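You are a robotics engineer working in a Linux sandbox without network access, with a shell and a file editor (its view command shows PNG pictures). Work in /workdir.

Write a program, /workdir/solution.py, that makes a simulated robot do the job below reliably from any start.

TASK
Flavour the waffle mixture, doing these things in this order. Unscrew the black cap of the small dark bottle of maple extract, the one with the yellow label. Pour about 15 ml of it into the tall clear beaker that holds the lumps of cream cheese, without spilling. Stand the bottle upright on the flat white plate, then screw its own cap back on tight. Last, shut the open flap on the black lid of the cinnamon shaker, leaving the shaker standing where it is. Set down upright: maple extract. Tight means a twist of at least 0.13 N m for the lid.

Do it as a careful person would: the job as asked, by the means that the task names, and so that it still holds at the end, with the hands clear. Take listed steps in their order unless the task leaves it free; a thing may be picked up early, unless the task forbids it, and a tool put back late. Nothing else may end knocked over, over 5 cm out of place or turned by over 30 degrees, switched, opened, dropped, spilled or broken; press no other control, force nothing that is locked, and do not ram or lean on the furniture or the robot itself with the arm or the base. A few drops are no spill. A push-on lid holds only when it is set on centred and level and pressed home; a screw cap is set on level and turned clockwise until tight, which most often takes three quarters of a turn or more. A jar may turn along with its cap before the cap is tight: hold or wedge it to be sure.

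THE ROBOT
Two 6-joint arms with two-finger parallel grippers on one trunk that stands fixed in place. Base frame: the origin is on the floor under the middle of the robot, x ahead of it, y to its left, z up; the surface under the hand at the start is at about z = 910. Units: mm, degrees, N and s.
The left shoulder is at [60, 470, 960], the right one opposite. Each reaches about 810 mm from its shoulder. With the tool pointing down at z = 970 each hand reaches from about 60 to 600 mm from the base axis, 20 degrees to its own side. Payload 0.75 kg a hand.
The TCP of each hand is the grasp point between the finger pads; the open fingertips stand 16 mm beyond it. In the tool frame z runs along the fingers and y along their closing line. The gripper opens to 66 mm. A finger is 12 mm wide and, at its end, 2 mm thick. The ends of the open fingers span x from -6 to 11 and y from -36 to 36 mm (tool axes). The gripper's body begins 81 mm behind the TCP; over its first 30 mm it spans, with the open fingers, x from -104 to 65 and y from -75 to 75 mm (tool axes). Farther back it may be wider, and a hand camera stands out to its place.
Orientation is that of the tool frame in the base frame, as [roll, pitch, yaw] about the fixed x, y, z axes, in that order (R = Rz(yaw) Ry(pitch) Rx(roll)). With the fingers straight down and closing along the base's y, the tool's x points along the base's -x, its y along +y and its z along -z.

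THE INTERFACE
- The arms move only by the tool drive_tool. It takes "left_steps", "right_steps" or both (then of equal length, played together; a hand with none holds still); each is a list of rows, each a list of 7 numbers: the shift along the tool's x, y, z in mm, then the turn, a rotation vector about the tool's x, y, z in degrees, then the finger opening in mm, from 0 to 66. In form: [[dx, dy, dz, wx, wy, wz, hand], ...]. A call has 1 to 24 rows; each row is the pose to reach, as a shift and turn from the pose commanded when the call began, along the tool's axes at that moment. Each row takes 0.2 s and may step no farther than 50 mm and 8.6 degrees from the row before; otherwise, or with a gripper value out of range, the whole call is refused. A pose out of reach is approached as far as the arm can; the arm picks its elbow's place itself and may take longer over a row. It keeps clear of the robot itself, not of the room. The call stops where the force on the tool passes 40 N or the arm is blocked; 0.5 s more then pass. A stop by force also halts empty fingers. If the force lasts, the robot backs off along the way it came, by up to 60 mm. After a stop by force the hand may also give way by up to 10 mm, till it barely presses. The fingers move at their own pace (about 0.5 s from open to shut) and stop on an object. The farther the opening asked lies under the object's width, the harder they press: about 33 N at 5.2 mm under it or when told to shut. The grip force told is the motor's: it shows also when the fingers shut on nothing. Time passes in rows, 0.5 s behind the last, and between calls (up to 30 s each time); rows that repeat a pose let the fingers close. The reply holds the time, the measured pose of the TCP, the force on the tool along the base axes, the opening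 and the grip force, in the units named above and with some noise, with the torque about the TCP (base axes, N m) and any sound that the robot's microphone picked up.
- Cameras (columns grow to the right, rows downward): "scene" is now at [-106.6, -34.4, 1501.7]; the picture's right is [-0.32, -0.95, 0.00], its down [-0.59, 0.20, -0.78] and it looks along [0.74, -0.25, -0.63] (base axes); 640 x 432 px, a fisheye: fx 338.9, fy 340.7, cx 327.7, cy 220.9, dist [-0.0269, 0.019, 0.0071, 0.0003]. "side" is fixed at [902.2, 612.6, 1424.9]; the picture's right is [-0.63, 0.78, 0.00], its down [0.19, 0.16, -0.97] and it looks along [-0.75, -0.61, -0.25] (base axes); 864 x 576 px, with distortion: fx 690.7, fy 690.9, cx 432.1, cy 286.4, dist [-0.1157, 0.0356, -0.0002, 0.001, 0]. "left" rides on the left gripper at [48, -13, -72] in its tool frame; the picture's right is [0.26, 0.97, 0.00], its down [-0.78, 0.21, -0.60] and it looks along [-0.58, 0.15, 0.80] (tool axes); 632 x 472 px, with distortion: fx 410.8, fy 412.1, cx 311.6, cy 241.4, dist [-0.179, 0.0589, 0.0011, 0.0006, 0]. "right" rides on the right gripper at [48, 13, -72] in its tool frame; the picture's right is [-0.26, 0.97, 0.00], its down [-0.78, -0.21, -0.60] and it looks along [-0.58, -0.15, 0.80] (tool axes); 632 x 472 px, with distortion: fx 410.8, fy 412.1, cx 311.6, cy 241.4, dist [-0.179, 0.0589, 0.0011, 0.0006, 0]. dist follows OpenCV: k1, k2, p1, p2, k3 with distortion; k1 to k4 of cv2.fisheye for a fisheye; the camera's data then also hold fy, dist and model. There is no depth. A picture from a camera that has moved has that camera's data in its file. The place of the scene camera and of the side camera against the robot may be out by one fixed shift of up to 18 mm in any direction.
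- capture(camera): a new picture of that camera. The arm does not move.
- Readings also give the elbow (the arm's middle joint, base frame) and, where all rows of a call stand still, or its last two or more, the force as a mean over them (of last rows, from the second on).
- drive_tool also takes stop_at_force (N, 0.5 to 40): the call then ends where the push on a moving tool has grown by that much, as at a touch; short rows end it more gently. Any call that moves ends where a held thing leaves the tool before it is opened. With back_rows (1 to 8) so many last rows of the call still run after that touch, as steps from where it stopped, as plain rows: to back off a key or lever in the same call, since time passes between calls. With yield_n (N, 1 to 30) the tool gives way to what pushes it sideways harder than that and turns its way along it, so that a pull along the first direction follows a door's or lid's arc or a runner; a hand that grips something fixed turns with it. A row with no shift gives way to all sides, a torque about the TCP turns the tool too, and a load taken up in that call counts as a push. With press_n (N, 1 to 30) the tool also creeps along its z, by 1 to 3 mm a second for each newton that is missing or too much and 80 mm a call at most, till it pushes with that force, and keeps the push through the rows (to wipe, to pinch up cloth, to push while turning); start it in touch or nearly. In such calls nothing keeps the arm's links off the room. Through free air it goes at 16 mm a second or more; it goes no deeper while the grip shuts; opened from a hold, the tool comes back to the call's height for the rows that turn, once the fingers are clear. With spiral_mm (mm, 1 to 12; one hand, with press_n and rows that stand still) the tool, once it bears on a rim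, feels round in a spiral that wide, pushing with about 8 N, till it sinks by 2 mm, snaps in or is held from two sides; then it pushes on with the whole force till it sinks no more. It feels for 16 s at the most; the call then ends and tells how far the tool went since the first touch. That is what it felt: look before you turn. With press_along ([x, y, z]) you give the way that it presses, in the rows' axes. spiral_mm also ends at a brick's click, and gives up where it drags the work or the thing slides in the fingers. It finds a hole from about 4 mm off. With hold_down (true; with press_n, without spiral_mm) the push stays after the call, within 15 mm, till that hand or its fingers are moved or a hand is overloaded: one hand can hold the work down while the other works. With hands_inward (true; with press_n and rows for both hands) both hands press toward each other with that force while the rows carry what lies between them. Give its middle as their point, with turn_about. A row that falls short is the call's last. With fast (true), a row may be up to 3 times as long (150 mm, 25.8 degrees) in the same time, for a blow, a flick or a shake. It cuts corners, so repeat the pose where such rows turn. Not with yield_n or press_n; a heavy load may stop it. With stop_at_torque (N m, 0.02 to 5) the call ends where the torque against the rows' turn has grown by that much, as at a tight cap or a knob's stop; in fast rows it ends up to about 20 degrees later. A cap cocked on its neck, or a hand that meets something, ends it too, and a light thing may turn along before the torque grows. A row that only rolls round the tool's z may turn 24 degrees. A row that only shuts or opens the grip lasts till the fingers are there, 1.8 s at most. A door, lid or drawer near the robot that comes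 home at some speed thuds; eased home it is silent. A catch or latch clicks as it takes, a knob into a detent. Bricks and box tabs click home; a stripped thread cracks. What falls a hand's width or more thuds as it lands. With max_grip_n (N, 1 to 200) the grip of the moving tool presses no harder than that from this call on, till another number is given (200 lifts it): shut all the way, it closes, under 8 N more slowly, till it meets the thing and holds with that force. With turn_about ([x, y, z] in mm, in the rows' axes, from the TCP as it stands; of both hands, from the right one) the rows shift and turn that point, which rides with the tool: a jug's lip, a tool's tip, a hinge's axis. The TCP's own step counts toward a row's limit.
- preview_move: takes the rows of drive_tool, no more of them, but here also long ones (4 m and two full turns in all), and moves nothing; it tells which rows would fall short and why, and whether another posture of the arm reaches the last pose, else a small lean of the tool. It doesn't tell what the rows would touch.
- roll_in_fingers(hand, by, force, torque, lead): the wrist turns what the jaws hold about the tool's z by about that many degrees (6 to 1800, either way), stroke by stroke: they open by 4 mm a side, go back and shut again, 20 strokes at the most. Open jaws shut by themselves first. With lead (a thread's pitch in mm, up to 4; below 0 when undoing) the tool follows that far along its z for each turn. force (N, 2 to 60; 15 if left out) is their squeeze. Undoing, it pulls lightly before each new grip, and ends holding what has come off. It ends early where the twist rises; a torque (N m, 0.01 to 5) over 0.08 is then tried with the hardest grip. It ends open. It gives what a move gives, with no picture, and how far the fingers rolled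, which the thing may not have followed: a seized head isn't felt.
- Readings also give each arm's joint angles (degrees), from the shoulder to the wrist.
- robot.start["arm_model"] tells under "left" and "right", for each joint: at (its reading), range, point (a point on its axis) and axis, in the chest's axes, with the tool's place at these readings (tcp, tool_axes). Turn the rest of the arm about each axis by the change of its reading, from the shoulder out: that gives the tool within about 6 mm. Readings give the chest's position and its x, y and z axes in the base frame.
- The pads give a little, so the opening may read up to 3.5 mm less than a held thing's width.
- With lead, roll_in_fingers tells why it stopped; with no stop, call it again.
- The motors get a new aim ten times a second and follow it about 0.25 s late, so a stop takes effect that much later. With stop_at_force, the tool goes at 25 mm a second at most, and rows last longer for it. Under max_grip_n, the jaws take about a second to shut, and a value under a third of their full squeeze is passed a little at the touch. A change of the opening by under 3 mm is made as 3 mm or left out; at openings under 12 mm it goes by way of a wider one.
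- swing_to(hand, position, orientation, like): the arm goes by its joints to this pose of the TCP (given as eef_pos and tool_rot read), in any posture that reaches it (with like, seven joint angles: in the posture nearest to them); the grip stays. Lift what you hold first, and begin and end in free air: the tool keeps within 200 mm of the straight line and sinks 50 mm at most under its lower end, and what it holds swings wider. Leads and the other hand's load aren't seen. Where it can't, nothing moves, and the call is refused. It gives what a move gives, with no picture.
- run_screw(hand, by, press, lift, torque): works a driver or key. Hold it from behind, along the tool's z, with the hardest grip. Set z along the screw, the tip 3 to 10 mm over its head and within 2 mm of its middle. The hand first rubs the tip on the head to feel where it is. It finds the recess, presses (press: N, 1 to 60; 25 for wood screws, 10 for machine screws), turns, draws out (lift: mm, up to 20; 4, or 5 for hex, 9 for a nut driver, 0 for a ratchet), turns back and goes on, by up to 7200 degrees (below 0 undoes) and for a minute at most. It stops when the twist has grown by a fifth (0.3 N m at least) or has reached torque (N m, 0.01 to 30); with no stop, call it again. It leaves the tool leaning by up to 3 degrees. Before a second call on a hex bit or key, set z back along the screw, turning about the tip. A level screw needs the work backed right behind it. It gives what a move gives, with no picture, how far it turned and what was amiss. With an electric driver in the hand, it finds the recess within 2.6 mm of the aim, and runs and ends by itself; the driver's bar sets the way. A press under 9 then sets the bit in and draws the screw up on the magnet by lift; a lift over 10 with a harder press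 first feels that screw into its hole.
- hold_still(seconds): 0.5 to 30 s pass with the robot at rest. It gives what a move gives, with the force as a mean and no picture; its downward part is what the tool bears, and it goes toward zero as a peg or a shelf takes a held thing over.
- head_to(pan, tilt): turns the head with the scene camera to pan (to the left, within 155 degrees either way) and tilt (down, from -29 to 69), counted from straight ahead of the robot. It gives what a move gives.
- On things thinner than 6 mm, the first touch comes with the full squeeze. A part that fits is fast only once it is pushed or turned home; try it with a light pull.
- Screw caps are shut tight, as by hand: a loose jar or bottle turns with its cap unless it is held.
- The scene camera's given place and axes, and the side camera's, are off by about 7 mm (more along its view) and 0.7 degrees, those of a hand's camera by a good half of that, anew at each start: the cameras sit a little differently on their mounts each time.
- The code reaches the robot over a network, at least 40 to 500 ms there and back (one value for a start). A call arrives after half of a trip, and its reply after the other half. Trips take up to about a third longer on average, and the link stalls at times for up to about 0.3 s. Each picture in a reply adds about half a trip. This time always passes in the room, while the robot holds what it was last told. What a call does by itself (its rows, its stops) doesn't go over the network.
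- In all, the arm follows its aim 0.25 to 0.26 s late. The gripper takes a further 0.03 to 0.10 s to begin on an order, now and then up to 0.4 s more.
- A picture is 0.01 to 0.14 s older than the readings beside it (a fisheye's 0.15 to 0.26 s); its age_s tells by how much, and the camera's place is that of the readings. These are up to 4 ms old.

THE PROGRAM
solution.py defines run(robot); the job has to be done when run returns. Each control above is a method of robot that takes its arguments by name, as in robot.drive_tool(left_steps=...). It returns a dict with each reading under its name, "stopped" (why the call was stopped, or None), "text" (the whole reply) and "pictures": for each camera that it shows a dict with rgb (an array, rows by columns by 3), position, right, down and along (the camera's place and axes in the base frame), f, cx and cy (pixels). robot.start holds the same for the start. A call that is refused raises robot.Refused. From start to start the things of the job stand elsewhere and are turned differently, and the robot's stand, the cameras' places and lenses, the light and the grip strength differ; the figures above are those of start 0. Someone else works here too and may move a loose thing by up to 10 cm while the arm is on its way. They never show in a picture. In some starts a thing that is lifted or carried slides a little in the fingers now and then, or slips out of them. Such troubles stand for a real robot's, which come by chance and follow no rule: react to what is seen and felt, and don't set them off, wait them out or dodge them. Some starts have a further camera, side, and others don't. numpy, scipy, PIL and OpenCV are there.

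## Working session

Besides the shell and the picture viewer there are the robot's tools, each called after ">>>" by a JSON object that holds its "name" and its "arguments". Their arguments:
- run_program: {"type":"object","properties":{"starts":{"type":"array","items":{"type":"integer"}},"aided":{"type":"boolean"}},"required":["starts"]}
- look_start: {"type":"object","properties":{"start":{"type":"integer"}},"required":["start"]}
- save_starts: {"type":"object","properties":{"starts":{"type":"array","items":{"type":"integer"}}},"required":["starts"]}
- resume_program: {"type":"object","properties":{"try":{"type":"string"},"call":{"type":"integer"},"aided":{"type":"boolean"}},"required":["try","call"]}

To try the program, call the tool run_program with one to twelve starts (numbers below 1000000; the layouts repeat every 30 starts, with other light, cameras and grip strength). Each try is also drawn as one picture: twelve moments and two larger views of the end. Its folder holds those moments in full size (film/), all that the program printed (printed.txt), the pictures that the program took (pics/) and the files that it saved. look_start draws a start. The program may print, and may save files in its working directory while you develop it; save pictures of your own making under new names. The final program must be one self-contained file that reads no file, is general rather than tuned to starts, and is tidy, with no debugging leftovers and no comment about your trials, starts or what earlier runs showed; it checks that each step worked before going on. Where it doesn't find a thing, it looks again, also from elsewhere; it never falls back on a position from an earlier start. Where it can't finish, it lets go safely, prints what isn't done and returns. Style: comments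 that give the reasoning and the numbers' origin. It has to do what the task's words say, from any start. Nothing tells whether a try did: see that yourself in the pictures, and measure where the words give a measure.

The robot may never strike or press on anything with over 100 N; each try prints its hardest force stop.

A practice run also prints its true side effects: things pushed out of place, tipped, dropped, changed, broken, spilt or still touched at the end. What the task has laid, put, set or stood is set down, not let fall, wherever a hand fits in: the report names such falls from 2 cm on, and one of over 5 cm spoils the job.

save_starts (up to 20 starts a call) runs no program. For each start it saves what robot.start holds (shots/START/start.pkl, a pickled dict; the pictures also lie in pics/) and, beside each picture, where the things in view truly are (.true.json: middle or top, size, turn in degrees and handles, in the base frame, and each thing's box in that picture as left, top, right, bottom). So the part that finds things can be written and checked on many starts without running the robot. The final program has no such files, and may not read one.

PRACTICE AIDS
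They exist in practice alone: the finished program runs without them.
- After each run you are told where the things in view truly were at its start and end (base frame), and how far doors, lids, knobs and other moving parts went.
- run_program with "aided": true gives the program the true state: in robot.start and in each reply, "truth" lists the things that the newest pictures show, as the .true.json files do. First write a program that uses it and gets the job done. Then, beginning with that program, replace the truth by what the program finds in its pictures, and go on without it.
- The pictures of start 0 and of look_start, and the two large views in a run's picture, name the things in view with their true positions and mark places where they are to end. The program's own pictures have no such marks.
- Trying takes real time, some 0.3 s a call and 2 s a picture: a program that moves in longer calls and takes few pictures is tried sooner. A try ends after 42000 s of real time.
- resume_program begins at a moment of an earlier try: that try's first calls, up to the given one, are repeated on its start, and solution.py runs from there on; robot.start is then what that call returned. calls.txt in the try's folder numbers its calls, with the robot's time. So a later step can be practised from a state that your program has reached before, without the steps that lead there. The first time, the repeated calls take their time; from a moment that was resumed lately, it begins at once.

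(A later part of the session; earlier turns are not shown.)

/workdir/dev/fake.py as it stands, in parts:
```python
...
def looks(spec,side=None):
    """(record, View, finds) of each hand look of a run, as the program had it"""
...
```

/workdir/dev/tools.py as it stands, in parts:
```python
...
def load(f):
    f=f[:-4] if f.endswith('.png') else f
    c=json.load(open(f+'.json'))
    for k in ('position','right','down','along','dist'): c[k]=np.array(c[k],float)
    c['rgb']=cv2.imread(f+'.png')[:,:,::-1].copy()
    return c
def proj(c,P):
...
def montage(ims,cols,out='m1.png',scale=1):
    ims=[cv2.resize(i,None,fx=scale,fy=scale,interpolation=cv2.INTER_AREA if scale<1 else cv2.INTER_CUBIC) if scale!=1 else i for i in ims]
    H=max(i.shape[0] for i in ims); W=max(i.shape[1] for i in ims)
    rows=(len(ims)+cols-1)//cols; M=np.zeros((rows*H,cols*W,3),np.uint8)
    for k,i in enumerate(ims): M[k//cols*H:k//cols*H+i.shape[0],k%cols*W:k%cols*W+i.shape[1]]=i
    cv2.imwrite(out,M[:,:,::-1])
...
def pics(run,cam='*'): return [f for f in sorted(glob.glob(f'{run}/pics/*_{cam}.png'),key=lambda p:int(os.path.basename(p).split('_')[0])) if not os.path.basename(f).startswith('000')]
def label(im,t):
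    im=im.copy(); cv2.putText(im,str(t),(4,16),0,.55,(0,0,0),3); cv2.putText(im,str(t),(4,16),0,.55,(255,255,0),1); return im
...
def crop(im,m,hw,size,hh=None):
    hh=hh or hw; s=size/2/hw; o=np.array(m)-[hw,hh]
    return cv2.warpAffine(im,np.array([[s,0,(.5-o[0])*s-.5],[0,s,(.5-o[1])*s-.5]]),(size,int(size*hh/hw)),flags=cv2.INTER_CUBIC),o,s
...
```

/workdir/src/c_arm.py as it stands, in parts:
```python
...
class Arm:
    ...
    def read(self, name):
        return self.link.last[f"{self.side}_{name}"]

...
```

```bash
cd /workdir && for s in 34 39; do echo $s; awk '/== fetch_bottle/{p=1} /== stand_on/{p=0} p' runs/047_start$s/log.txt | cut -c1-170; done
```

```text
34
== fetch_bottle call 21 t 31.0 real 84 maple  [107.0, -36.0, 1036.0] y40.0 t1 | lid [107.0, -36.0, 1076.0] y40.0 t1 | rel 0
   find (24, 'left') LABELLED 0.81 [106.9 -34.9 998.8] d [-0.2  7.5  2.5] lean [0.6 1.8]
   find (28, 'left') LABELLED 0.75 [106.9 -35.  998.8] d [-0.  -0.1 -0. ] lean [0.4 2.1]
   find (31, 'left') LABELLED 0.65 [106.3 -34.1 998.2] d [-0.6  1.  -0.5] lean [0.5 1.6]
   fingers 0 33 left [ 105.7  -34.2 1018. ] q [ 85.   10.7 129.4   0.7 -51.4   0. ] lead [-0.  -1.8  0.1 -0.3 -0.1  0.3] gap 35.7 F [2.5, -12.6, 0.6] T -0.11
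== hand_to_left call 33 t 48.0 real 27 maple  [107.0, -34.0, 1036.0] y40.0 t1 | lid [106.0, -34.0, 1076.0] y40.0 t1 | rel 0
   fingers 66 34 right [ 107.3  -39.1 1036.3] q [83.9 15.1 74.5 -0.4 90.9 90. ] lead [-0.4 -0.2 -0.5  0.7  0.1 -0. ] gap 65.8 F [-0.6, -2.8, 0.7] T 0.0
   find (37, 'right') CAPPED 0.37 [106.3 -38.8 990.5] d [-0.   0.3 -6.3] lean [ 0. -0.]
   find (44, 'right') CAPPED 0.40 [106.7 -37.8 991.1] d [0.4 1.  0.6] lean [-0.1  0.2]
   find (51, 'right') CAPPED 0.40 [106.3 -37.6 991.4] d [-0.4  0.2  0.3] lean [-0.1  0.2]
   find (57, 'right') CAPPED 0.39 [106.1 -37.5 991.8] d [-0.3  0.1  0.5] lean [-0.   0.3]
   centred CAPPED calls 21 moved [  2.8  -3.6 -13.3] miss [ 0.3  0.1 -0.3] lean [-0.  -0.1] sc 0.39
   fingers 0 58 right [ 106.2  -36.9 1079.8] q [ 83.9  16.3  64.4  -0.   99.8 163.8] lead [-0.5 -0.1 -0.6  0.9  0.2 -0.5] gap 21.8 F [-1.1, -16.4, -2.6] T -0.04
   hang_cap 16.0
== unscrew call 61 t 81.0 real 49 maple  [105.0, -31.0, 1035.0] y40.0 t1 | lid [105.0, -33.0, 1100.0] y8.0 t0 | rel -32
   lower 79 True [ 385.9 -666.9  955.2] by [  0.5  -0.5 -29.9] 
   fingers 66 80 right [ 380.7 -677.2  926.3] q [-32.6   8.8 105.   -0.6  65.5  -0.5] lead [ 1.2  0.5  0.4  0.7 -0.   0.7] gap 64.1 F [-3.9, -7.9, 10.4] T 0.09
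   stood [ 386.6 -667.3  909.3]
== park_cap call 81 t 107.5 real 42 maple  [105.0, -31.0, 1038.0] y40.0 t1 | lid [398.0, -670.0, 919.0] y106.0 t0 | rel 66
   find (90, 'right') BEAKER 0.68 [345.9 -70.3 901.7] d [ 2.5  2.5 -8.3] lean [ 1.5 -0.8]
   find (90, 'right') LABELLED 0.66 [ 471.3   23.8 1160.6] d [60.7 32.3  1.5] lean [-12.4 -35.8]
   find (93, 'right') BEAKER 0.76 [346.8 -70.2 900.5] d [ 0.8  0.1 -1.2] lean [ 1.8 -0.9]
   find (93, 'right') LABELLED 0.62 [ 405.   -12.5 1160. ] d [48.7 27.8  3.1] lean [-13.5 -36.9]
   find (96, 'right') BEAKER 0.70 [346.6 -70.4 900.5] d [-0.2 -0.1  0.1] lean [ 1.7 -0.9]
   find (96, 'right') LABELLED 0.65 [ 421.7   -9.7 1157.7] d [50.3 26.5  0.1] lean [-12.5 -34.9]
   find (98, 'right') BEAKER 0.83 [346.6 -70.2 900.8] d [0.  0.2 0.2] lean [ 2. -1.]
   find (98, 'right') LABELLED 0.67 [ 415.5  -11.4 1107.5] d [46.1 24.8 -8.7] lean [-11.9 -35.2]
   find (101, 'right') BEAKER 0.69 [346.2 -70.7 901.1] d [-0.4 -0.6  0.3] lean [ 1.7 -0.8]
   find (101, 'right') LABELLED 0.66 [ 419.5   -8.1 1119.3] d [46.5 24.6 -6.4] lean [-12.5 -35.1]
   find (104, 'right') BEAKER 0.65 [349.2 -71.9 904.2] d [ 3.  -1.1  3. ] lean [ 1.  -0.6]
   tip 105 t 151.7 tilt 59.5 real 11 maple  [356.0, -61.0, 1151.0] y53.0 t61 | rel 53
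      band 106 [0. 0. 0. 0.] mean 0.0 seen 1.00
   tip 107 t 154.8 tilt 61.9 real 18 maple  [355.0, -61.0, 1150.0] y53.0 t64 | rel 53
      band 108 [0. 0. 0. 0.] mean 0.0 seen 1.00
   tip 109 t 157.0 tilt 64.4 real 17 maple  [354.0, -61.0, 1150.0] y53.0 t66 | rel 53
      band 110 [0. 0. 0. 0.] mean 0.0 seen 1.00
   tip 111 t 159.8 tilt 67.0 real 27 maple  [354.0, -60.0, 1150.0] y55.0 t69 | rel 51
      band 112 [0. 0. 0. 0.] mean 0.0 seen 1.00
   tip 113 t 162.0 tilt 69.5 real 45 maple  [353.0, -60.0, 1149.0] y55.0 t71 | rel 51
      band 114 [0. 0. 0. 0.] mean 0.0 seen 1.00
   tip 115 t 164.1 tilt 72.1 real 28 maple  [352.0, -60.0, 1148.0] y57.0 t74 | rel 49
      band 116 [0. 0. 0. 0.] mean 0.0 seen 1.00
   tip 117 t 167.3 tilt 74.6 real 31 maple  [351.0, -59.0, 1147.0] y58.0 t76 | rel 48
      band 118 [0. 0. 0. 0.] mean 0.0 seen 1.00
   tip 119 t 172.2 tilt 77.4 real 132 maple  [351.0, -59.0, 1147.0] y63.0 t79 | rel 43
      band 120 [0. 0. 0. 0.] mean 0.4 seen 1.00
   tip 121 t 174.4 tilt 79.2 real 96 maple  [351.0, -58.0, 1148.0] y67.0 t81 | rel 39
      band 122 [0.  0.2 1.5 3.1] mean 1.8 seen 1.00
   tip 123 t 176.7 tilt 80.8 real 121 maple  [350.0, -58.0, 1147.0] y71.0 t82 | rel 35
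      band 124 [0.  0.  2.  3.2] mean 2.0 seen 1.00
   tip 125 t 178.8 tilt 81.7 real 133 maple  [349.0, -58.0, 1147.0] y74.0 t83 | rel 32
      band 126 [0.  0.  0.  1.8] mean 0.8 seen 1.00
   tip 127 t 181.3 tilt 82.9 real 159 maple  [350.0, -57.0, 1146.0] y80.0 t84 | rel 26
      band 128 [0.  0.  0.2 2. ] mean 1.2 seen 1.00
   tip 129 t 183.6 tilt 84.2 real 160 maple  [349.0, -57.0, 1146.0] y86.0 t86 | rel 20
      band 130 [0.  0.  1.8 3.9] mean 2.5 seen 1.00
   tip 131 t 185.8 tilt 84.9 real 148 maple  [349.0, -57.0, 1146.0] y91.0 t86 | rel 15
      band 132 [0.2 2.5 5.  6.2] mean 4.3 seen 1.00
   tip 133 t 189.6 tilt 86.0 real 229 maple  [348.0, -57.0, 1146.0] y100.0 t87 | rel 6
      band 134 [0.  2.1 5.8 7.2] mean 5.0 seen 1.00
   tip 135 t 201.1 tilt 86.9 real 471 maple  [348.0, -56.0, 1147.0] y108.0 t88 | rel -2
      band 136 [3.  5.6 7.2 7.8] mean 6.5 seen 1.00
   tip 137 t 203.3 tilt 87.8 real 75 maple  [348.0, -56.0, 1147.0] y118.0 t89 | rel -12
      band 141 [2.8 6.  7.2 8. ] mean 6.6 seen 1.00
== pour call 141 t 208.1 real 2231 maple  [374.0, -52.0, 1202.0] y66.0 t29 | lid [398.0, -670.0, 919.0] y106.0 t0 | rel 40
   find (149, 'right') UNCAPPED 0.51 [106.2 -36.2 987.9] d [-0.4  0.4  0.2] lean [0.5 0.7]
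   find (156, 'right') UNCAPPED 0.53 [106.7 -36.  987.7] d [ 0.5  0.3 -0.2] lean [0.5 0.5]
   centred UNCAPPED calls 8 moved [-0.5  0.7 -6.6] miss [-0.6  0.6 -2.1] lean [-0. -0.] sc 0.53
   fingers 0 161 right [ 107.6  -35.4 1032.8] q [ 83.1  16.2  73.7   1.3  91.2 -90.7] lead [-0.2 -2.2  0.1  0.6 -0.4 -0. ] gap 38.6 F [0.4, 10.4, -0.6] T 0.01
   fingers 66 162 left [ 105.2  -30.8 1014.1] q [ 85.2  10.6 130.2   1.2 -51.6   0.4] lead [ 0.1 -0.6 -0.2  0.4 -0.3 -0.2] gap 65.5 F [-0.1, -1.2, -0.8] T 0.01
   find (166, 'right') LABELLED 0.73 [109.4 -36.3 992.2] d [ 2.5  0.3 13. ] lean [ 1.  -0.4]
   load slid -3.0 [ 2.5 -0.6 42. ] [ -0.4   1.1 -57.3] maple  [107.0, -30.0, 1034.0] y40.0 t1 | rel 66
   handed back 166 249.8 [ 107.9  -36.1 1034.3] maple  [107.0, -30.0, 1034.0] y40.0 t1 | lid [398.0, -670.0, 919.0] y106.0 t0 | rel 66
   find (170, 'right') PLATE_RIM 0.68 [ 335.5 -424.8  913.6] d [-4.9  1.6  3.6] lean [ 0.1 -0.3]
   lower 184 True [ 338.1 -425.9  989.4] by [  0.1   0.2 -28.1] 
   fingers 66 185 right [ 336.7 -425.8  960.4] q [  8.3 -12.4 123.    1.1  67.8  -0.7] lead [-0.2  0.5 -0.2  0.1  0.4 -0.1] gap 65.8 F [-4.7, -2.2, -0.2] T 0.03
   stood [ 337.2 -425.7  919.2]
   find (189, 'right') UNCAPPED 0.43 [ 337.3 -424.1  916.7] d [ 0.1  1.6 -2.5] lean [ 1.5 -1. ]
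   find (195, 'right') UNCAPPED 0.51 [ 345.2 -429.1  916.7] d [-0.4  0.1 -0.2] lean [0.1 0.1]
   centred UNCAPPED calls 7 moved [  8.6  -2.1 -11. ] miss [-0.   1.2  0.9] lean [ 0.4 -0.6] sc 0.51
39
== fetch_bottle call 54 t 75.4 real 142 maple  [106.0, -32.0, 1028.0] y74.0 t2 | lid [108.0, -32.0, 1068.0] y74.0 t2 | rel 0
   find (57, 'left') LABELLED 0.80 [ 91.8 -35.6 960.9] d [-18.1   4.7 -29.5] lean [-0.7  0.1]
   find (60, 'left') LABELLED 0.73 [ 91.  -33.9 963.6] d [-0.8  1.7  2.7] lean [ 0.3 -4.1]
   find (62, 'left') LABELLED 0.66 [ 95.4 -32.5 967. ] d [4.4 1.4 3.4] lean [-0.1 -4. ]
   fingers 0 65 left [ 96.7 -35.  987.8] q [ 86.8  12.7 129.7   3.2 -48.3  -2.7] lead [ 0.1 -1.8 -0.4  0.3 -0.5 -0.2] gap 37.2 F [1.3, -6.6, -2.3] T 0.0
== hand_to_left call 65 t 92.4 real 28 maple  [105.0, -30.0, 1028.0] y75.0 t2 | lid [107.0, -30.0, 1068.0] y75.0 t2 | rel 0
   fingers 66 66 right [ 109.5  -37.8 1035.2] q [83.7 15.5 74.1 -0.6 91.2 90. ] lead [-0.2 -0.6 -0.2  0.5  0.  -0.1] gap 66.0 F [-0.2, -8.1, -2.3] T -0.02
   find (69, 'right') CAPPED 0.36 [109.2 -37.3 986. ] d [ 0.5  0.8 -4.7] lean [3.1 0.5]
   find (82, 'right') CAPPED 0.46 [110.3 -36.6 988.7] d [1.1 0.7 2.7] lean [2.7 1.4]
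   find (88, 'right') CAPPED 0.46 [109.7 -36.8 989. ] d [-0.6 -0.2  0.2] lean [2.7 1.2]
   centred CAPPED calls 20 moved [ 3.8  3.1 -9. ] miss [-1.5 -0.1  0.2] lean [-0.9 -0.2] sc 0.46
   fingers 0 89 right [ 113.9  -32.9 1078.1] q [ 81.9  19.1  60.6   2.5 103.  163.5] lead [-0.2 -0.5 -0.2  0.6 -0.1 -0. ] gap 21.5 F [-0.8, -6.6, -0.5] T 0.01
   hang_cap 16.0
== unscrew call 92 t 122.9 real 49 maple  [104.0, -26.0, 1030.0] y73.0 t3 | lid [106.0, -24.0, 1094.0] y42.0 t2 | rel -31
   lower 111 True [ 389.2 -659.   957.8] by [  0.2   1.1 -32.7] 
   fingers 66 112 right [ 383.4 -669.5  926.2] q [-31.    8.4 105.7  -1.4  65.    0. ] lead [1.3 0.8 0.4 1.2 0.  0.5] gap 64.5 F [-6.0, -7.1, 9.7] T 0.16
   stood [ 389.5 -658.   909.1]
== park_cap call 113 t 150.9 real 46 maple  [105.0, -26.0, 1034.0] y73.0 t3 | lid [397.0, -654.0, 919.0] y127.0 t0 | rel 54
   find (122, 'right') BEAKER 0.86 [514.3   0.5 904.7] d [ 12.4 -11.7  -5.3] lean [ 1.8 -2.1]
   find (122, 'right') LABELLED 0.56 [ 591.3   86.7 1187.6] d [41.2 -7.4 25.3] lean [ -4.1 -40.2]
   find (125, 'right') BEAKER 0.86 [514.2   1.1 904.6] d [-0.1  0.6 -0.1] lean [ 1.7 -2.1]
   find (125, 'right') LABELLED 0.51 [ 554.1   71.4 1178.8] d [ 27.1 -12.3  15.4] lean [ -3.5 -38.9]
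   find (128, 'right') BEAKER 0.85 [513.6   0.9 904.2] d [-0.6 -0.2 -0.4] lean [ 1.8 -2.2]
   find (128, 'right') LABELLED 0.55 [ 550.8   63.2 1113.9] d [ 11.1 -23.4  11.3] lean [ -2.2 -37.8]
   find (130, 'right') BEAKER 0.85 [513.4   1.  904.5] d [-0.2  0.   0.3] lean [ 1.9 -2.1]
   find (130, 'right') LABELLED 0.54 [ 576.1   78.5 1115.4] d [ 20.9 -18.7  13.5] lean [ -4.5 -38.8]
   find (132, 'right') BEAKER 0.87 [513.8   1.2 904.4] d [ 0.4  0.2 -0.1] lean [ 1.7 -2.1]
   find (132, 'right') LABELLED 0.55 [ 573.9   78.7 1125.9] d [ 27.  -14.3  17.5] lean [ -6.  -39.5]
   find (134, 'right') BEAKER 0.83 [513.8   0.8 904.2] d [-0.  -0.4 -0.3] lean [ 1.8 -2.1]
   find (134, 'right') LABELLED 0.69 [ 600.    98.8 1122.8] d [58.1  8.3 18.1] lean [ -1.8 -36. ]
   find (136, 'right') BEAKER 0.81 [514.    1.2 904. ] d [ 0.2  0.4 -0.2] lean [ 1.8 -2.3]
   find (136, 'right') LABELLED 0.68 [ 552.8   68.6 1123. ] d [46.2  4.1 18. ] lean [ -2.6 -36. ]
   find (145, 'right') BEAKER 0.85 [514.1   0.9 903.9] d [ 12.3 -11.4  -6.1] lean [ 1.8 -2.2]
   find (145, 'right') LABELLED 0.69 [ 586.8   75.  1202.1] d [ 36.4 -21.5  36.9] lean [ -2.9 -40.9]
   find (147, 'right') BEAKER 0.83 [513.7   1.1 904.7] d [-0.4  0.2  0.8] lean [ 1.8 -2.2]
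   find (147, 'right') LABELLED 0.56 [ 546.7   75.7 1177.3] d [ 17.5 -20.   13.3] lean [ -3.6 -38. ]
   find (149, 'right') BEAKER 0.83 [513.7   1.2 904.6] d [-0.   0.  -0.1] lean [ 1.7 -2.2]
   find (149, 'right') LABELLED 0.56 [ 579.5   75.6 1187.9] d [ 30.6 -16.9  23. ] lean [ -4.4 -38.9]
   find (151, 'right') BEAKER 0.82 [514.1   1.  904.2] d [ 0.4 -0.2 -0.4] lean [ 1.5 -2.2]
   find (151, 'right') LABELLED 0.67 [ 591.6   99.2 1115.1] d [55.2  8.  17.5] lean [ -2.1 -36.3]
   find (153, 'right') BEAKER 0.83 [514.1   1.1 904.3] d [0.1 0.1 0.1] lean [ 1.7 -2.1]
   find (153, 'right') LABELLED 0.67 [ 558.4   72.3 1114. ] d [48.5  5.3 18.4] lean [ -2.7 -36.9]
   find (155, 'right') BEAKER 0.83 [514.1   0.7 904.6] d [-0.1 -0.3  0.3] lean [ 1.7 -2.2]
   find (155, 'right') LABELLED 0.68 [ 568.6   74.5 1119.3] d [49.6  3.6 18.2] lean [ -3.2 -36.4]
   find (158, 'right') BEAKER 0.89 [516.4   2.1 906.8] d [2.4 1.3 2.2] lean [ 1.6 -2. ]
   tip 159 t 243.7 tilt 59.8 real 4 maple  [505.0, 42.0, 1145.0] y109.0 t54 | rel 18
      band 160 [0. 0. 0. 0.] mean 0.0 seen 1.00
   tip 161 t 245.2 tilt 62.7 real 2 maple  [504.0, 42.0, 1144.0] y110.0 t57 | rel 17
      band 162 [0. 0. 0. 0.] mean 0.0 seen 1.00
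   tip 163 t 248.3 tilt 64.7 real 18 maple  [505.0, 43.0, 1144.0] y112.0 t59 | rel 15
      band 164 [0. 0. 0. 0.] mean 0.0 seen 1.00
   tip 165 t 249.8 tilt 67.5 real 29 maple  [504.0, 42.0, 1143.0] y113.0 t61 | rel 14
      band 166 [0. 0. 0. 0.] mean 0.0 seen 1.00
   tip 167 t 251.7 tilt 70.1 real 44 maple  [502.0, 41.0, 1142.0] y115.0 t64 | rel 12
      band 168 [0. 0. 0. 0.] mean 0.0 seen 1.00
   tip 169 t 253.4 tilt 72.7 real 31 maple  [502.0, 41.0, 1141.0] y117.0 t67 | rel 10
      band 170 [0. 0. 0. 0.] mean 0.0 seen 1.00
   tip 171 t 255.1 tilt 75.3 real 29 maple  [502.0, 41.0, 1140.0] y119.0 t69 | rel 8
      band 172 [0. 0. 0. 0.] mean 0.0 seen 1.00
   tip 173 t 257.5 tilt 77.7 real 66 maple  [501.0, 41.0, 1139.0] y121.0 t72 | rel 6
      band 174 [0. 0. 0. 0.] mean 0.0 seen 1.00
   tip 175 t 259.4 tilt 80.5 real 33 maple  [500.0, 41.0, 1138.0] y123.0 t75 | rel 4
      band 176 [0. 0. 0. 0.] mean 0.0 seen 1.00
   tip 177 t 261.1 tilt 82.8 real 59 maple  [499.0, 41.0, 1136.0] y126.0 t77 | rel 1
      band 178 [0. 0. 0. 0.] mean 0.1 seen 1.00
   tip 179 t 263.4 tilt 85.7 real 106 maple  [499.0, 41.0, 1135.0] y129.0 t80 | rel -2
      band 180 [0. 0. 0. 2.] mean 1.1 seen 1.00
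   tip 181 t 265.2 tilt 87.2 real 122 maple  [499.0, 41.0, 1134.0] y130.0 t82 | rel -3
      band 182 [0.  0.  1.5 5.2] mean 2.7 seen 1.00
   tip 183 t 266.9 tilt 88.3 real 124 maple  [499.0, 42.0, 1134.0] y132.0 t83 | rel -5
      band 184 [1.2 3.8 5.2 6.5] mean 4.9 seen 1.00
   tip 185 t 268.6 tilt 89.3 real 125 maple  [498.0, 41.0, 1133.0] y132.0 t84 | rel -5
      band 186 [1.8 4.5 6.  7.2] mean 5.6 seen 1.00
   tip 187 t 270.4 tilt 90.3 real 123 maple  [499.0, 41.0, 1133.0] y134.0 t85 | rel -7
      band 188 [6.5 7.2 8.  8.8] mean 8.1 seen 1.00
   tip 189 t 273.2 tilt 91.3 real 189 maple  [498.0, 42.0, 1131.0] y135.0 t86 | rel -8
      band 193 [7.2 7.8 8.  8.6] mean 8.1 seen 1.00
== pour call 193 t 278.1 real 1650 maple  [523.0, 55.0, 1184.0] y106.0 t27 | lid [397.0, -654.0, 919.0] y127.0 t0 | rel 21
   find (204, 'right') UNCAPPED 0.54 [107.7 -35.6 987. ] d [-5.9 -3.5  1.6] lean [3.1 1.2]
   centred UNCAPPED calls 1 moved [0. 0. 0.] miss [-0.6 -1.6  2.5] lean [-1.2  1.1] sc 0.54
   fingers 0 209 right [ 109.3  -33.8 1031.3] q [ 82.5  17.4  72.1   2.3  92.7 -90.1] lead [-0.2 -2.  -0.8  0.6  0.5 -0.2] gap 38.8 F [1.1, 5.0, -1.5] T 0.01
   fingers 66 210 left [ 95.4 -35.2 991.6] q [ 86.7  12.3 129.6   2.2 -48.3  -2.4] lead [ 0.1 -0.3 -0.2  0.5 -0.5 -0.4] gap 66.0 F [-0.9, -1.9, 4.0] T 0.01
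   find (214, 'right') LABELLED 0.77 [109.7 -35.1 995.8] d [ 2.6  0.9 15.8] lean [ 3.6 -0.1]
   load slid -5.9 [ 2.2 -0.5 38.5] [  1.2   1.7 -57.3] maple  [103.0, -27.0, 1034.0] y68.0 t3 | rel 59
   handed back 214 320.8 [ 109.2  -34.2 1034.3] maple  [103.0, -27.0, 1034.0] y68.0 t3 | lid [397.0, -654.0, 919.0] y127.0 t0 | rel 59
   find (217, 'right') PLATE_RIM 0.76 [ 367.6 -456.   913.1] d [-2.7 -0.2  3.1] lean [-0. -0.]
   lower 229 True [ 369.8 -456.8  983.7] by [ -0.1  -0.1 -24.5] 
   fingers 66 230 right [ 369.4 -456.8  956.2] q [  1.3  -4.8 115.9   1.8  70.2  -1.6] lead [-0.   0.3  0.1 -0.  -0.   0.1] gap 65.8 F [-2.2, -0.5, 2.5] T 0.03
   stood [ 367.  -456.4  920.8]
   find (234, 'right') UNCAPPED 0.49 [ 365.8 -456.2  917.8] d [-1.3  0.2 -3. ] lean [ 2.  -0.7]
   find (240, 'right') UNCAPPED 0.50 [ 376.7 -459.6  917.3] d [ 0.5  0.5 -0.3] lean [-0.1 -0.1]
   centred UNCAPPED calls 7 moved [  7.4  -6.9 -10.3] miss [ 0.8 -0.6 -0.7] lean [0.7 0. ] sc 0.50
```

```bash
cd /workdir && cat dev/ov.py; for s in 31 32 33 35 36 37 38 41; do echo $s $(grep -m1 "  tip" runs/047_start$s/log.txt | cut -c1-100); awk '/== park_cap/{p=1} /  tip /{p=0} p' runs/047_start$s/log.txt | grep LABELLED | cut -c1-170 | tail -3; done
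```

```text
# ov.py spec,spec side SHAPE|- cols size [n range]
exec(open('/workdir/dev/fake.py').read())
ims=[]
for spec in sys.argv[1].split(','):
  for l,v,fs in looks(spec,sys.argv[2]):
    if len(sys.argv)>6 and not eval(sys.argv[6].replace('n',str(l['n']))): continue
    for f in fs:
        if sys.argv[3] in ('-',f[1]): ims.append(label(overlay(v,globals()[f[1]],Found(f[3],f[4],f[5]),int(sys.argv[5]),gamma=.7,pad=30),'          %s %d'%(spec,l['n'])))
montage(ims,int(sys.argv[4]),'/workdir/m1.png'); print(len(ims))
31 tip 127 t 226.5 tilt 58.7 real 5 maple [448.0, -72.0, 1157.0] y-24.0 t61 | rel 59
   find (117, 'right') LABELLED 0.53 [ 486.7  -43.7 1159.2] d [ 5.1 -5.9 -0. ] lean [-12.7 -34.4]
   find (121, 'right') LABELLED 0.51 [ 491.3  -36.7 1120. ] d [10.1 -1.1 -0.1] lean [-12.3 -33.8]
   find (123, 'right') LABELLED 0.50 [ 483.1  -41.8 1118.8] d [ 6.6 -2.9 -0.5] lean [-12.2 -33.9]
32 tip 121 t 194.9 tilt 60.1 real 16 maple [354.0, 11.0, 1150.0] y-159.0 t56 | rel 55
   find (113, 'right') LABELLED 0.60 [ 382.8   54.2 1112.4] d [11.7 17.8 -4.5] lean [ -7.6 -33.1]
   find (115, 'right') LABELLED 0.66 [ 397.1   67.5 1117.1] d [19.5 26.4 -2.9] lean [ -7.1 -32.3]
   find (117, 'right') LABELLED 0.65 [ 388.5   57.1 1114.5] d [18.4 24.6 -3.8] lean [ -8.1 -32.5]
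33 tip 125 t 225.5 tilt 59.8 real 27 maple [529.0, 172.0, 1155.0] y38.0 t60 | rel 72
   find (117, 'right') LABELLED 0.60 [ 588.2  253.9 1125.3] d [56.1 49.  -3.8] lean [  2.9 -39. ]
   find (119, 'right') LABELLED 0.59 [ 483.6  154.  1117.2] d [  3.9  -0.2 -11.9] lean [  5.4 -39.7]
   find (121, 'right') LABELLED 0.60 [ 533.   200.6 1116.8] d [  3.5  -2.3 -13.1] lean [  5.3 -39.2]
35 tip 89 t 149.1 tilt 60.1 real 4 maple [445.0, 74.0, 1151.0] y-26.0 t62 | rel 16
   find (81, 'right') LABELLED 0.50 [ 491.2  155.3 1128. ] d [15.5 32.4  1.5] lean [ -2.  -37.7]
   find (83, 'right') LABELLED 0.58 [ 452.7  127.2 1122.2] d [ 6.2 30.7 -4.4] lean [ -0.8 -37.8]
   find (85, 'right') LABELLED 0.59 [ 463.5  129.4 1119.8] d [ 7.7 31.4 -4.7] lean [ -0.1 -37.2]
36 tip 85 t 131.6 tilt 60.2 real 10 maple [381.0, 92.0, 1153.0] y-36.0 t62 | rel 29
   find (77, 'right') LABELLED 0.59 [ 378.1  122.  1153.3] d [ -7.5  -1.1 -10.2] lean [ -7.9 -38.1]
   find (79, 'right') LABELLED 0.56 [ 382.1  113.8 1114.2] d [-10.7  -4.3 -10.5] lean [ -8.4 -38.5]
   find (81, 'right') LABELLED 0.56 [ 386.1  116.5 1114.4] d [-11.7  -6.4  -9.7] lean [ -9.4 -38.7]
37 tip 89 t 148.4 tilt 59.9 real 3 maple [469.0, 69.0, 1153.0] y-27.0 t65 | rel 29
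   find (81, 'right') LABELLED 0.57 [ 457.8  125.2 1121. ] d [-35.4  10.9  -3.5] lean [ -4.5 -40.1]
   find (83, 'right') LABELLED 0.47 [ 458.2  121.9 1124.5] d [-30.7  15.   -2.7] lean [ -4.6 -39.8]
   find (85, 'right') LABELLED 0.38 [ 455.2  119.2 1123.6] d [-29.5  16.7  -2.7] lean [ -5.  -39.5]
38 tip 140 t 240.7 tilt 60.0 real 38 maple [500.0, 108.0, 1153.0] y-95.0 t63 | rel 22
   find (131, 'right') LABELLED 0.55 [ 520.6  122.5 1125. ] d [  4.4 -17.4   2.7] lean [ -3.  -40.4]
   find (134, 'right') LABELLED 0.53 [ 506.  112. 1125.] d [ -0.5 -21.6   2.2] lean [ -3.7 -41.1]
   find (136, 'right') LABELLED 0.53 [ 513.3  118.5 1125.8] d [  0.1 -21.3   2. ] lean [ -2.9 -40.5]
41 tip 133 t 209.6 tilt 60.6 real 14 maple [626.0, 167.0, 1150.0] y35.0 t64 | rel 67
   find (124, 'right') LABELLED 0.69 [ 617.5  207.1 1159.6] d [ 1.1 -3.5 -2.7] lean [  9.4 -39. ]
   find (129, 'right') LABELLED 0.65 [ 627.5  200.1 1119.3] d [-2.9 -6.7 -2.6] lean [  8.6 -40.8]
```

```bash
cd /workdir && cat dev/fake.py | head -60; python3 dev/ov.py 47s34,47s39,47s33,47s37 right LABELLED 5 300 "85<=n<=135" 
```

```text
import sys,pickle; sys.path.insert(0,'/workdir/dev')
from tools import *
import glob as _g
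def source(): return ''.join(open(f).read() for f in sorted(_g.glob('/workdir/src/[a-z]_*.py')))
exec(source())
np.set_printoptions(precision=1,suppress=True,linewidth=200)
class Fake:
    def __init__(s,n): s.start=pickle.load(open(f'/workdir/shots/{n}/start.pkl','rb'))
def shots(run,side):
    """(call number, View, tcp, axes, gap) of each hand picture that a find used"""
    run=_g.glob(f'/workdir/runs/{run}*')[0]; C,F=pickle.load(open(run+'/log.pkl','rb'))
    for f in pics(run,side):
        c=load(f); p0,R0=handpose(c,side)
        def pose(r): return np.array(r[side+'_eef_pos']),Rotation.from_euler('xyz',r[side+'_tool_rot'],degrees=True).as_matrix(),r[side+'_finger_gap']
        ns=sorted({x[0][0] for x in F if x[0][1]==side})
        cand=[(n,pose([r for m,_,r in C if m<n][-1])) for n in ns if any(m<n for m,_,_ in C)]
        n,(p,R,g)=min(cand,key=lambda x:norm(x[1][0]-p0)+100*norm(x[1][1]-R0))
        if norm(p-p0)<5: yield n,View(c),p,R,g,f

def looks(spec,side=None):
    """(record, View, finds) of each hand look of a run, as the program had it"""
    a=spec.split('s'); run=_g.glob(f'/workdir/runs/{int(a[0]):03d}_start'+(a[1] if len(a)>1 else '*'))[0]
    C,F=pickle.load(open(run+'/log.pkl','rb')); L=pickle.load(open(run+'/looks.pkl','rb'))
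    for sd in [side] if side else ['right','left']:
        fs=pics(run,sd); k=0
        for l in [l for l in L if l['side']==sd]:
            while norm(np.array(json.load(open(fs[k][:-4]+'.json'))['position'])-l['pos'])>.11: k+=1
            v=View(load(fs[k])); k+=1; v.eye,v.axes=l['eye'],l['vaxes']; v.hide_fingers(l['tcp'],l['axes'],l['gap'])
            yield l,v,[f for f in F if f[0][0]==l['n']]
17
```

View /workdir/m1.png

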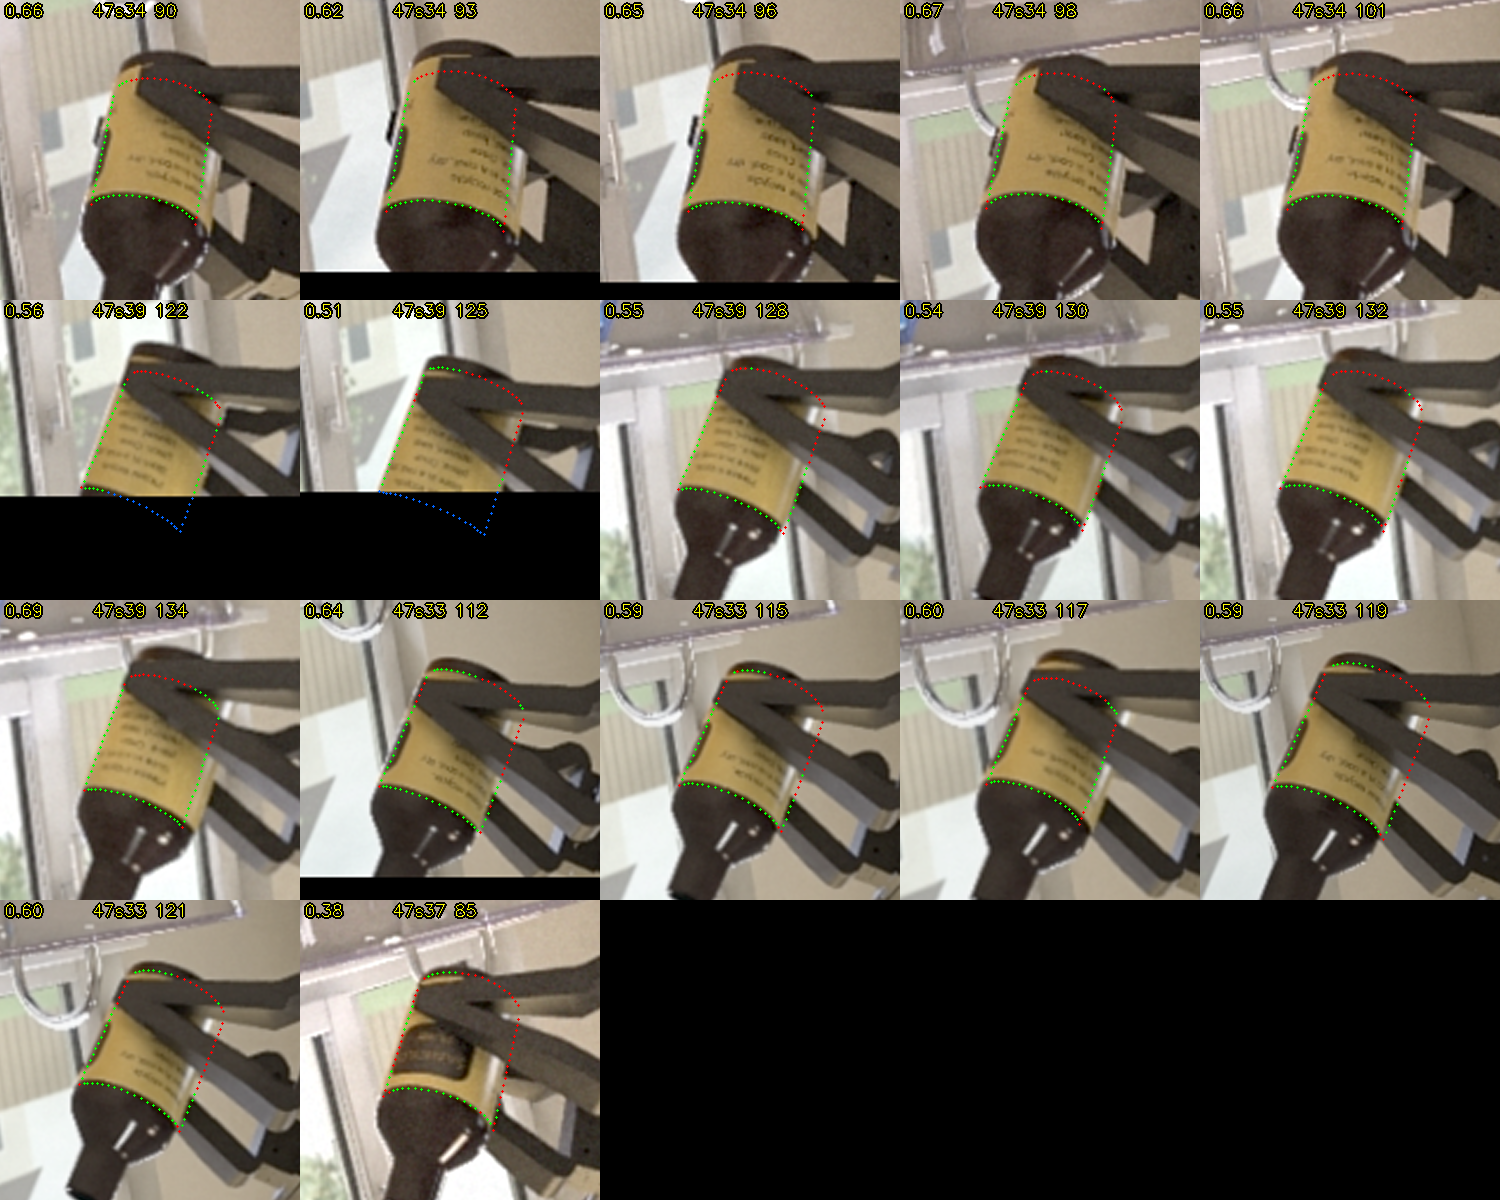

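```bash
cd /workdir && cat dev/tools.py | head -70; cat runs/047_start34/calls.txt | sed -n 80,95p | cut -c1-120; ls runs/047_start34/pics | grep scene | grep png
```

```text
import json,glob,os,cv2,numpy as np,pickle
def load(f):
    f=f[:-4] if f.endswith('.png') else f
    c=json.load(open(f+'.json'))
    for k in ('position','right','down','along','dist'): c[k]=np.array(c[k],float)
    c['rgb']=cv2.imread(f+'.png')[:,:,::-1].copy()
    return c
def proj(c,P):
    P=np.atleast_2d(P)-c['position']; x,y,z=P@c['right'],P@c['down'],P@c['along']
    k=c['dist']
    if c['model']=='fisheye':
        r=np.hypot(x,y); t=np.arctan2(r,z); d=t*(1+k[0]*t**2+k[1]*t**4+k[2]*t**6+k[3]*t**8)/np.maximum(r,1e-9); a,b=x*d,y*d
    else:
        x,y=x/z,y/z; r=x*x+y*y; g=1+k[0]*r+k[1]*r*r+k[4]*r**3
        a=x*g+2*k[2]*x*y+k[3]*(r+2*x*x); b=y*g+k[2]*(r+2*y*y)+2*k[3]*x*y
    return np.stack([c['f']*a+c['cx'],c['fy']*b+c['cy']],-1)
def circle(c,r,n=48):
    t=np.linspace(0,2*np.pi,n); return np.array(c)+r*np.stack([np.cos(t),np.sin(t),0*t],1)
def draw(im,uv,col=(0,255,0),s=1):
    for p in uv:
        if np.all(np.abs(p)<5000): cv2.circle(im,(int(round((p[0]+.5)*s-.5)),int(round((p[1]+.5)*s-.5))),1 if s>1 else 0,col,-1)
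def montage(ims,cols,out='m1.png',scale=1):
    ims=[cv2.resize(i,None,fx=scale,fy=scale,interpolation=cv2.INTER_AREA if scale<1 else cv2.INTER_CUBIC) if scale!=1 else i for i in ims]
    H=max(i.shape[0] for i in ims); W=max(i.shape[1] for i in ims)
    rows=(len(ims)+cols-1)//cols; M=np.zeros((rows*H,cols*W,3),np.uint8)
    for k,i in enumerate(ims): M[k//cols*H:k//cols*H+i.shape[0],k%cols*W:k%cols*W+i.shape[1]]=i
    cv2.imwrite(out,M[:,:,::-1])
def lastrun(k=-1): return sorted(glob.glob('/workdir/runs/*'),key=lambda p:int(os.path.basename(p).split('_')[0]))[k]
def pics(run,cam='*'): return [f for f in sorted(glob.glob(f'{run}/pics/*_{cam}.png'),key=lambda p:int(os.path.basename(p).split('_')[0])) if not os.path.basename(f).startswith('000')]
def label(im,t):
    im=im.copy(); cv2.putText(im,str(t),(4,16),0,.55,(0,0,0),3); cv2.putText(im,str(t),(4,16),0,.55,(255,255,0),1); return im
def truths(s):
    T={}
    for f in glob.glob(f'/workdir/shots/{s}/pics/*.true.json'):
        for t in json.load(open(f))['things']: T[t['name']]=t
    return T
def crop(im,m,hw,size,hh=None):
    hh=hh or hw; s=size/2/hw; o=np.array(m)-[hw,hh]
    return cv2.warpAffine(im,np.array([[s,0,(.5-o[0])*s-.5],[0,s,(.5-o[1])*s-.5]]),(size,int(size*hh/hw)),flags=cv2.INTER_CUBIC),o,s
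def overlay(v,shape,f,size=500,gamma=1,dots=True,pad=10):
    fr=v.frame(f.foot,f.axis); X,N,K=shape.outline(*(fr@(v.eye-f.foot))[::2]); uv,n=v.lay(f.foot+X@fr,N@fr)
    st=v.edges(uv,n,K,1.6); u=np.clip(uv,[-50,-50],[700,520])
    m=(u.max(0)+u.min(0))/2; hw=np.ptp(u,axis=0).max()/2+pad
    im,o,s=crop(((np.asarray(v.camera['rgb'])/255.)**gamma*255).astype(np.uint8),m,hw,size)
    if dots:
        draw(im,(uv-o)[st>.4],(0,255,0),max(s,1.01)); draw(im,(uv-o)[st<=.4],(255,0,0),max(s,1.01)); draw(im,(uv-o)[np.isnan(st)],(0,100,255),max(s,1.01))
    return label(im,'%.2f'%f.score)
def handpose(c,side):
    # tool pose from the camera's nominal mounting
    s=1 if side=='right' else -1
    A=np.array([[-.26*s,.966,0],[-.776,-.208*s,-.596],[-.576,-.154*s,.803]]); U,_,V=np.linalg.svd(A); A=U@V
    R=np.array([c['right'],c['down'],c['along']]).T@A
    return c['position']-R@np.array([48,13*s,-72.]),R
80 105.3 s drive_tool
81 107.5 s drive_tool
82 109.4 s drive_tool
83 109.5 s capture
84 112.4 s swing_to
85 113.5 s swing_to
86 114.9 s swing_to
87 116.5 s drive_tool
88 116.5 s capture
89 122.6 s drive_tool
90 122.6 s capture
91 127.4 s drive_tool
92 128.3 s drive_tool
93 128.4 s capture
94 131.9 s drive_tool
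95 132.8 s drive_tool
000_scene.png
003_scene.png
004_scene.png
006_scene.png
009_scene.png
076_scene.png
097_scene.png
103_scene.png
197_scene.png
325_scene.png
```

```bash
cd /workdir && cat > dev/scpour.py <<'E'
exec(open('/workdir/dev/fake.py').read())
import re
def scene_pics(run):
    C,F=pickle.load(open(run+'/log.pkl','rb')); have={c[0] for c in C}; L=pickle.load(open(run+'/looks.pkl','rb')); hand={l['n'] for l in L}
    ns=[n for n in range(1,max(have)+1) if n not in have and n not in hand]
    return dict(zip(ns,pics(run,'scene'))),C,F,L
ims=[]
for s in (31,32,33,34,35,36,37,38,39,41):
    run=f'/workdir/runs/047_start{s}'; S,C,F,L=scene_pics(run)
    first=next(f for f in F if f[0][1]=='right' and f[1]=='BEAKER'); n=max(k for k in S if k<first[0][0]); c=load(S[n])
    l=next(l for l in L if l['n']==first[0][0]); b=np.array(l['truth']['maple extract bottle']['centre'])
    im,o,sc=crop(c['rgb'],proj(c,b)[0]+[0,15],65,300); ims.append(label(im,f'{s} {n}'))
montage(ims,5,'/workdir/m1.png')
E
python3 dev/scpour.py
```

```text
(no output)
```

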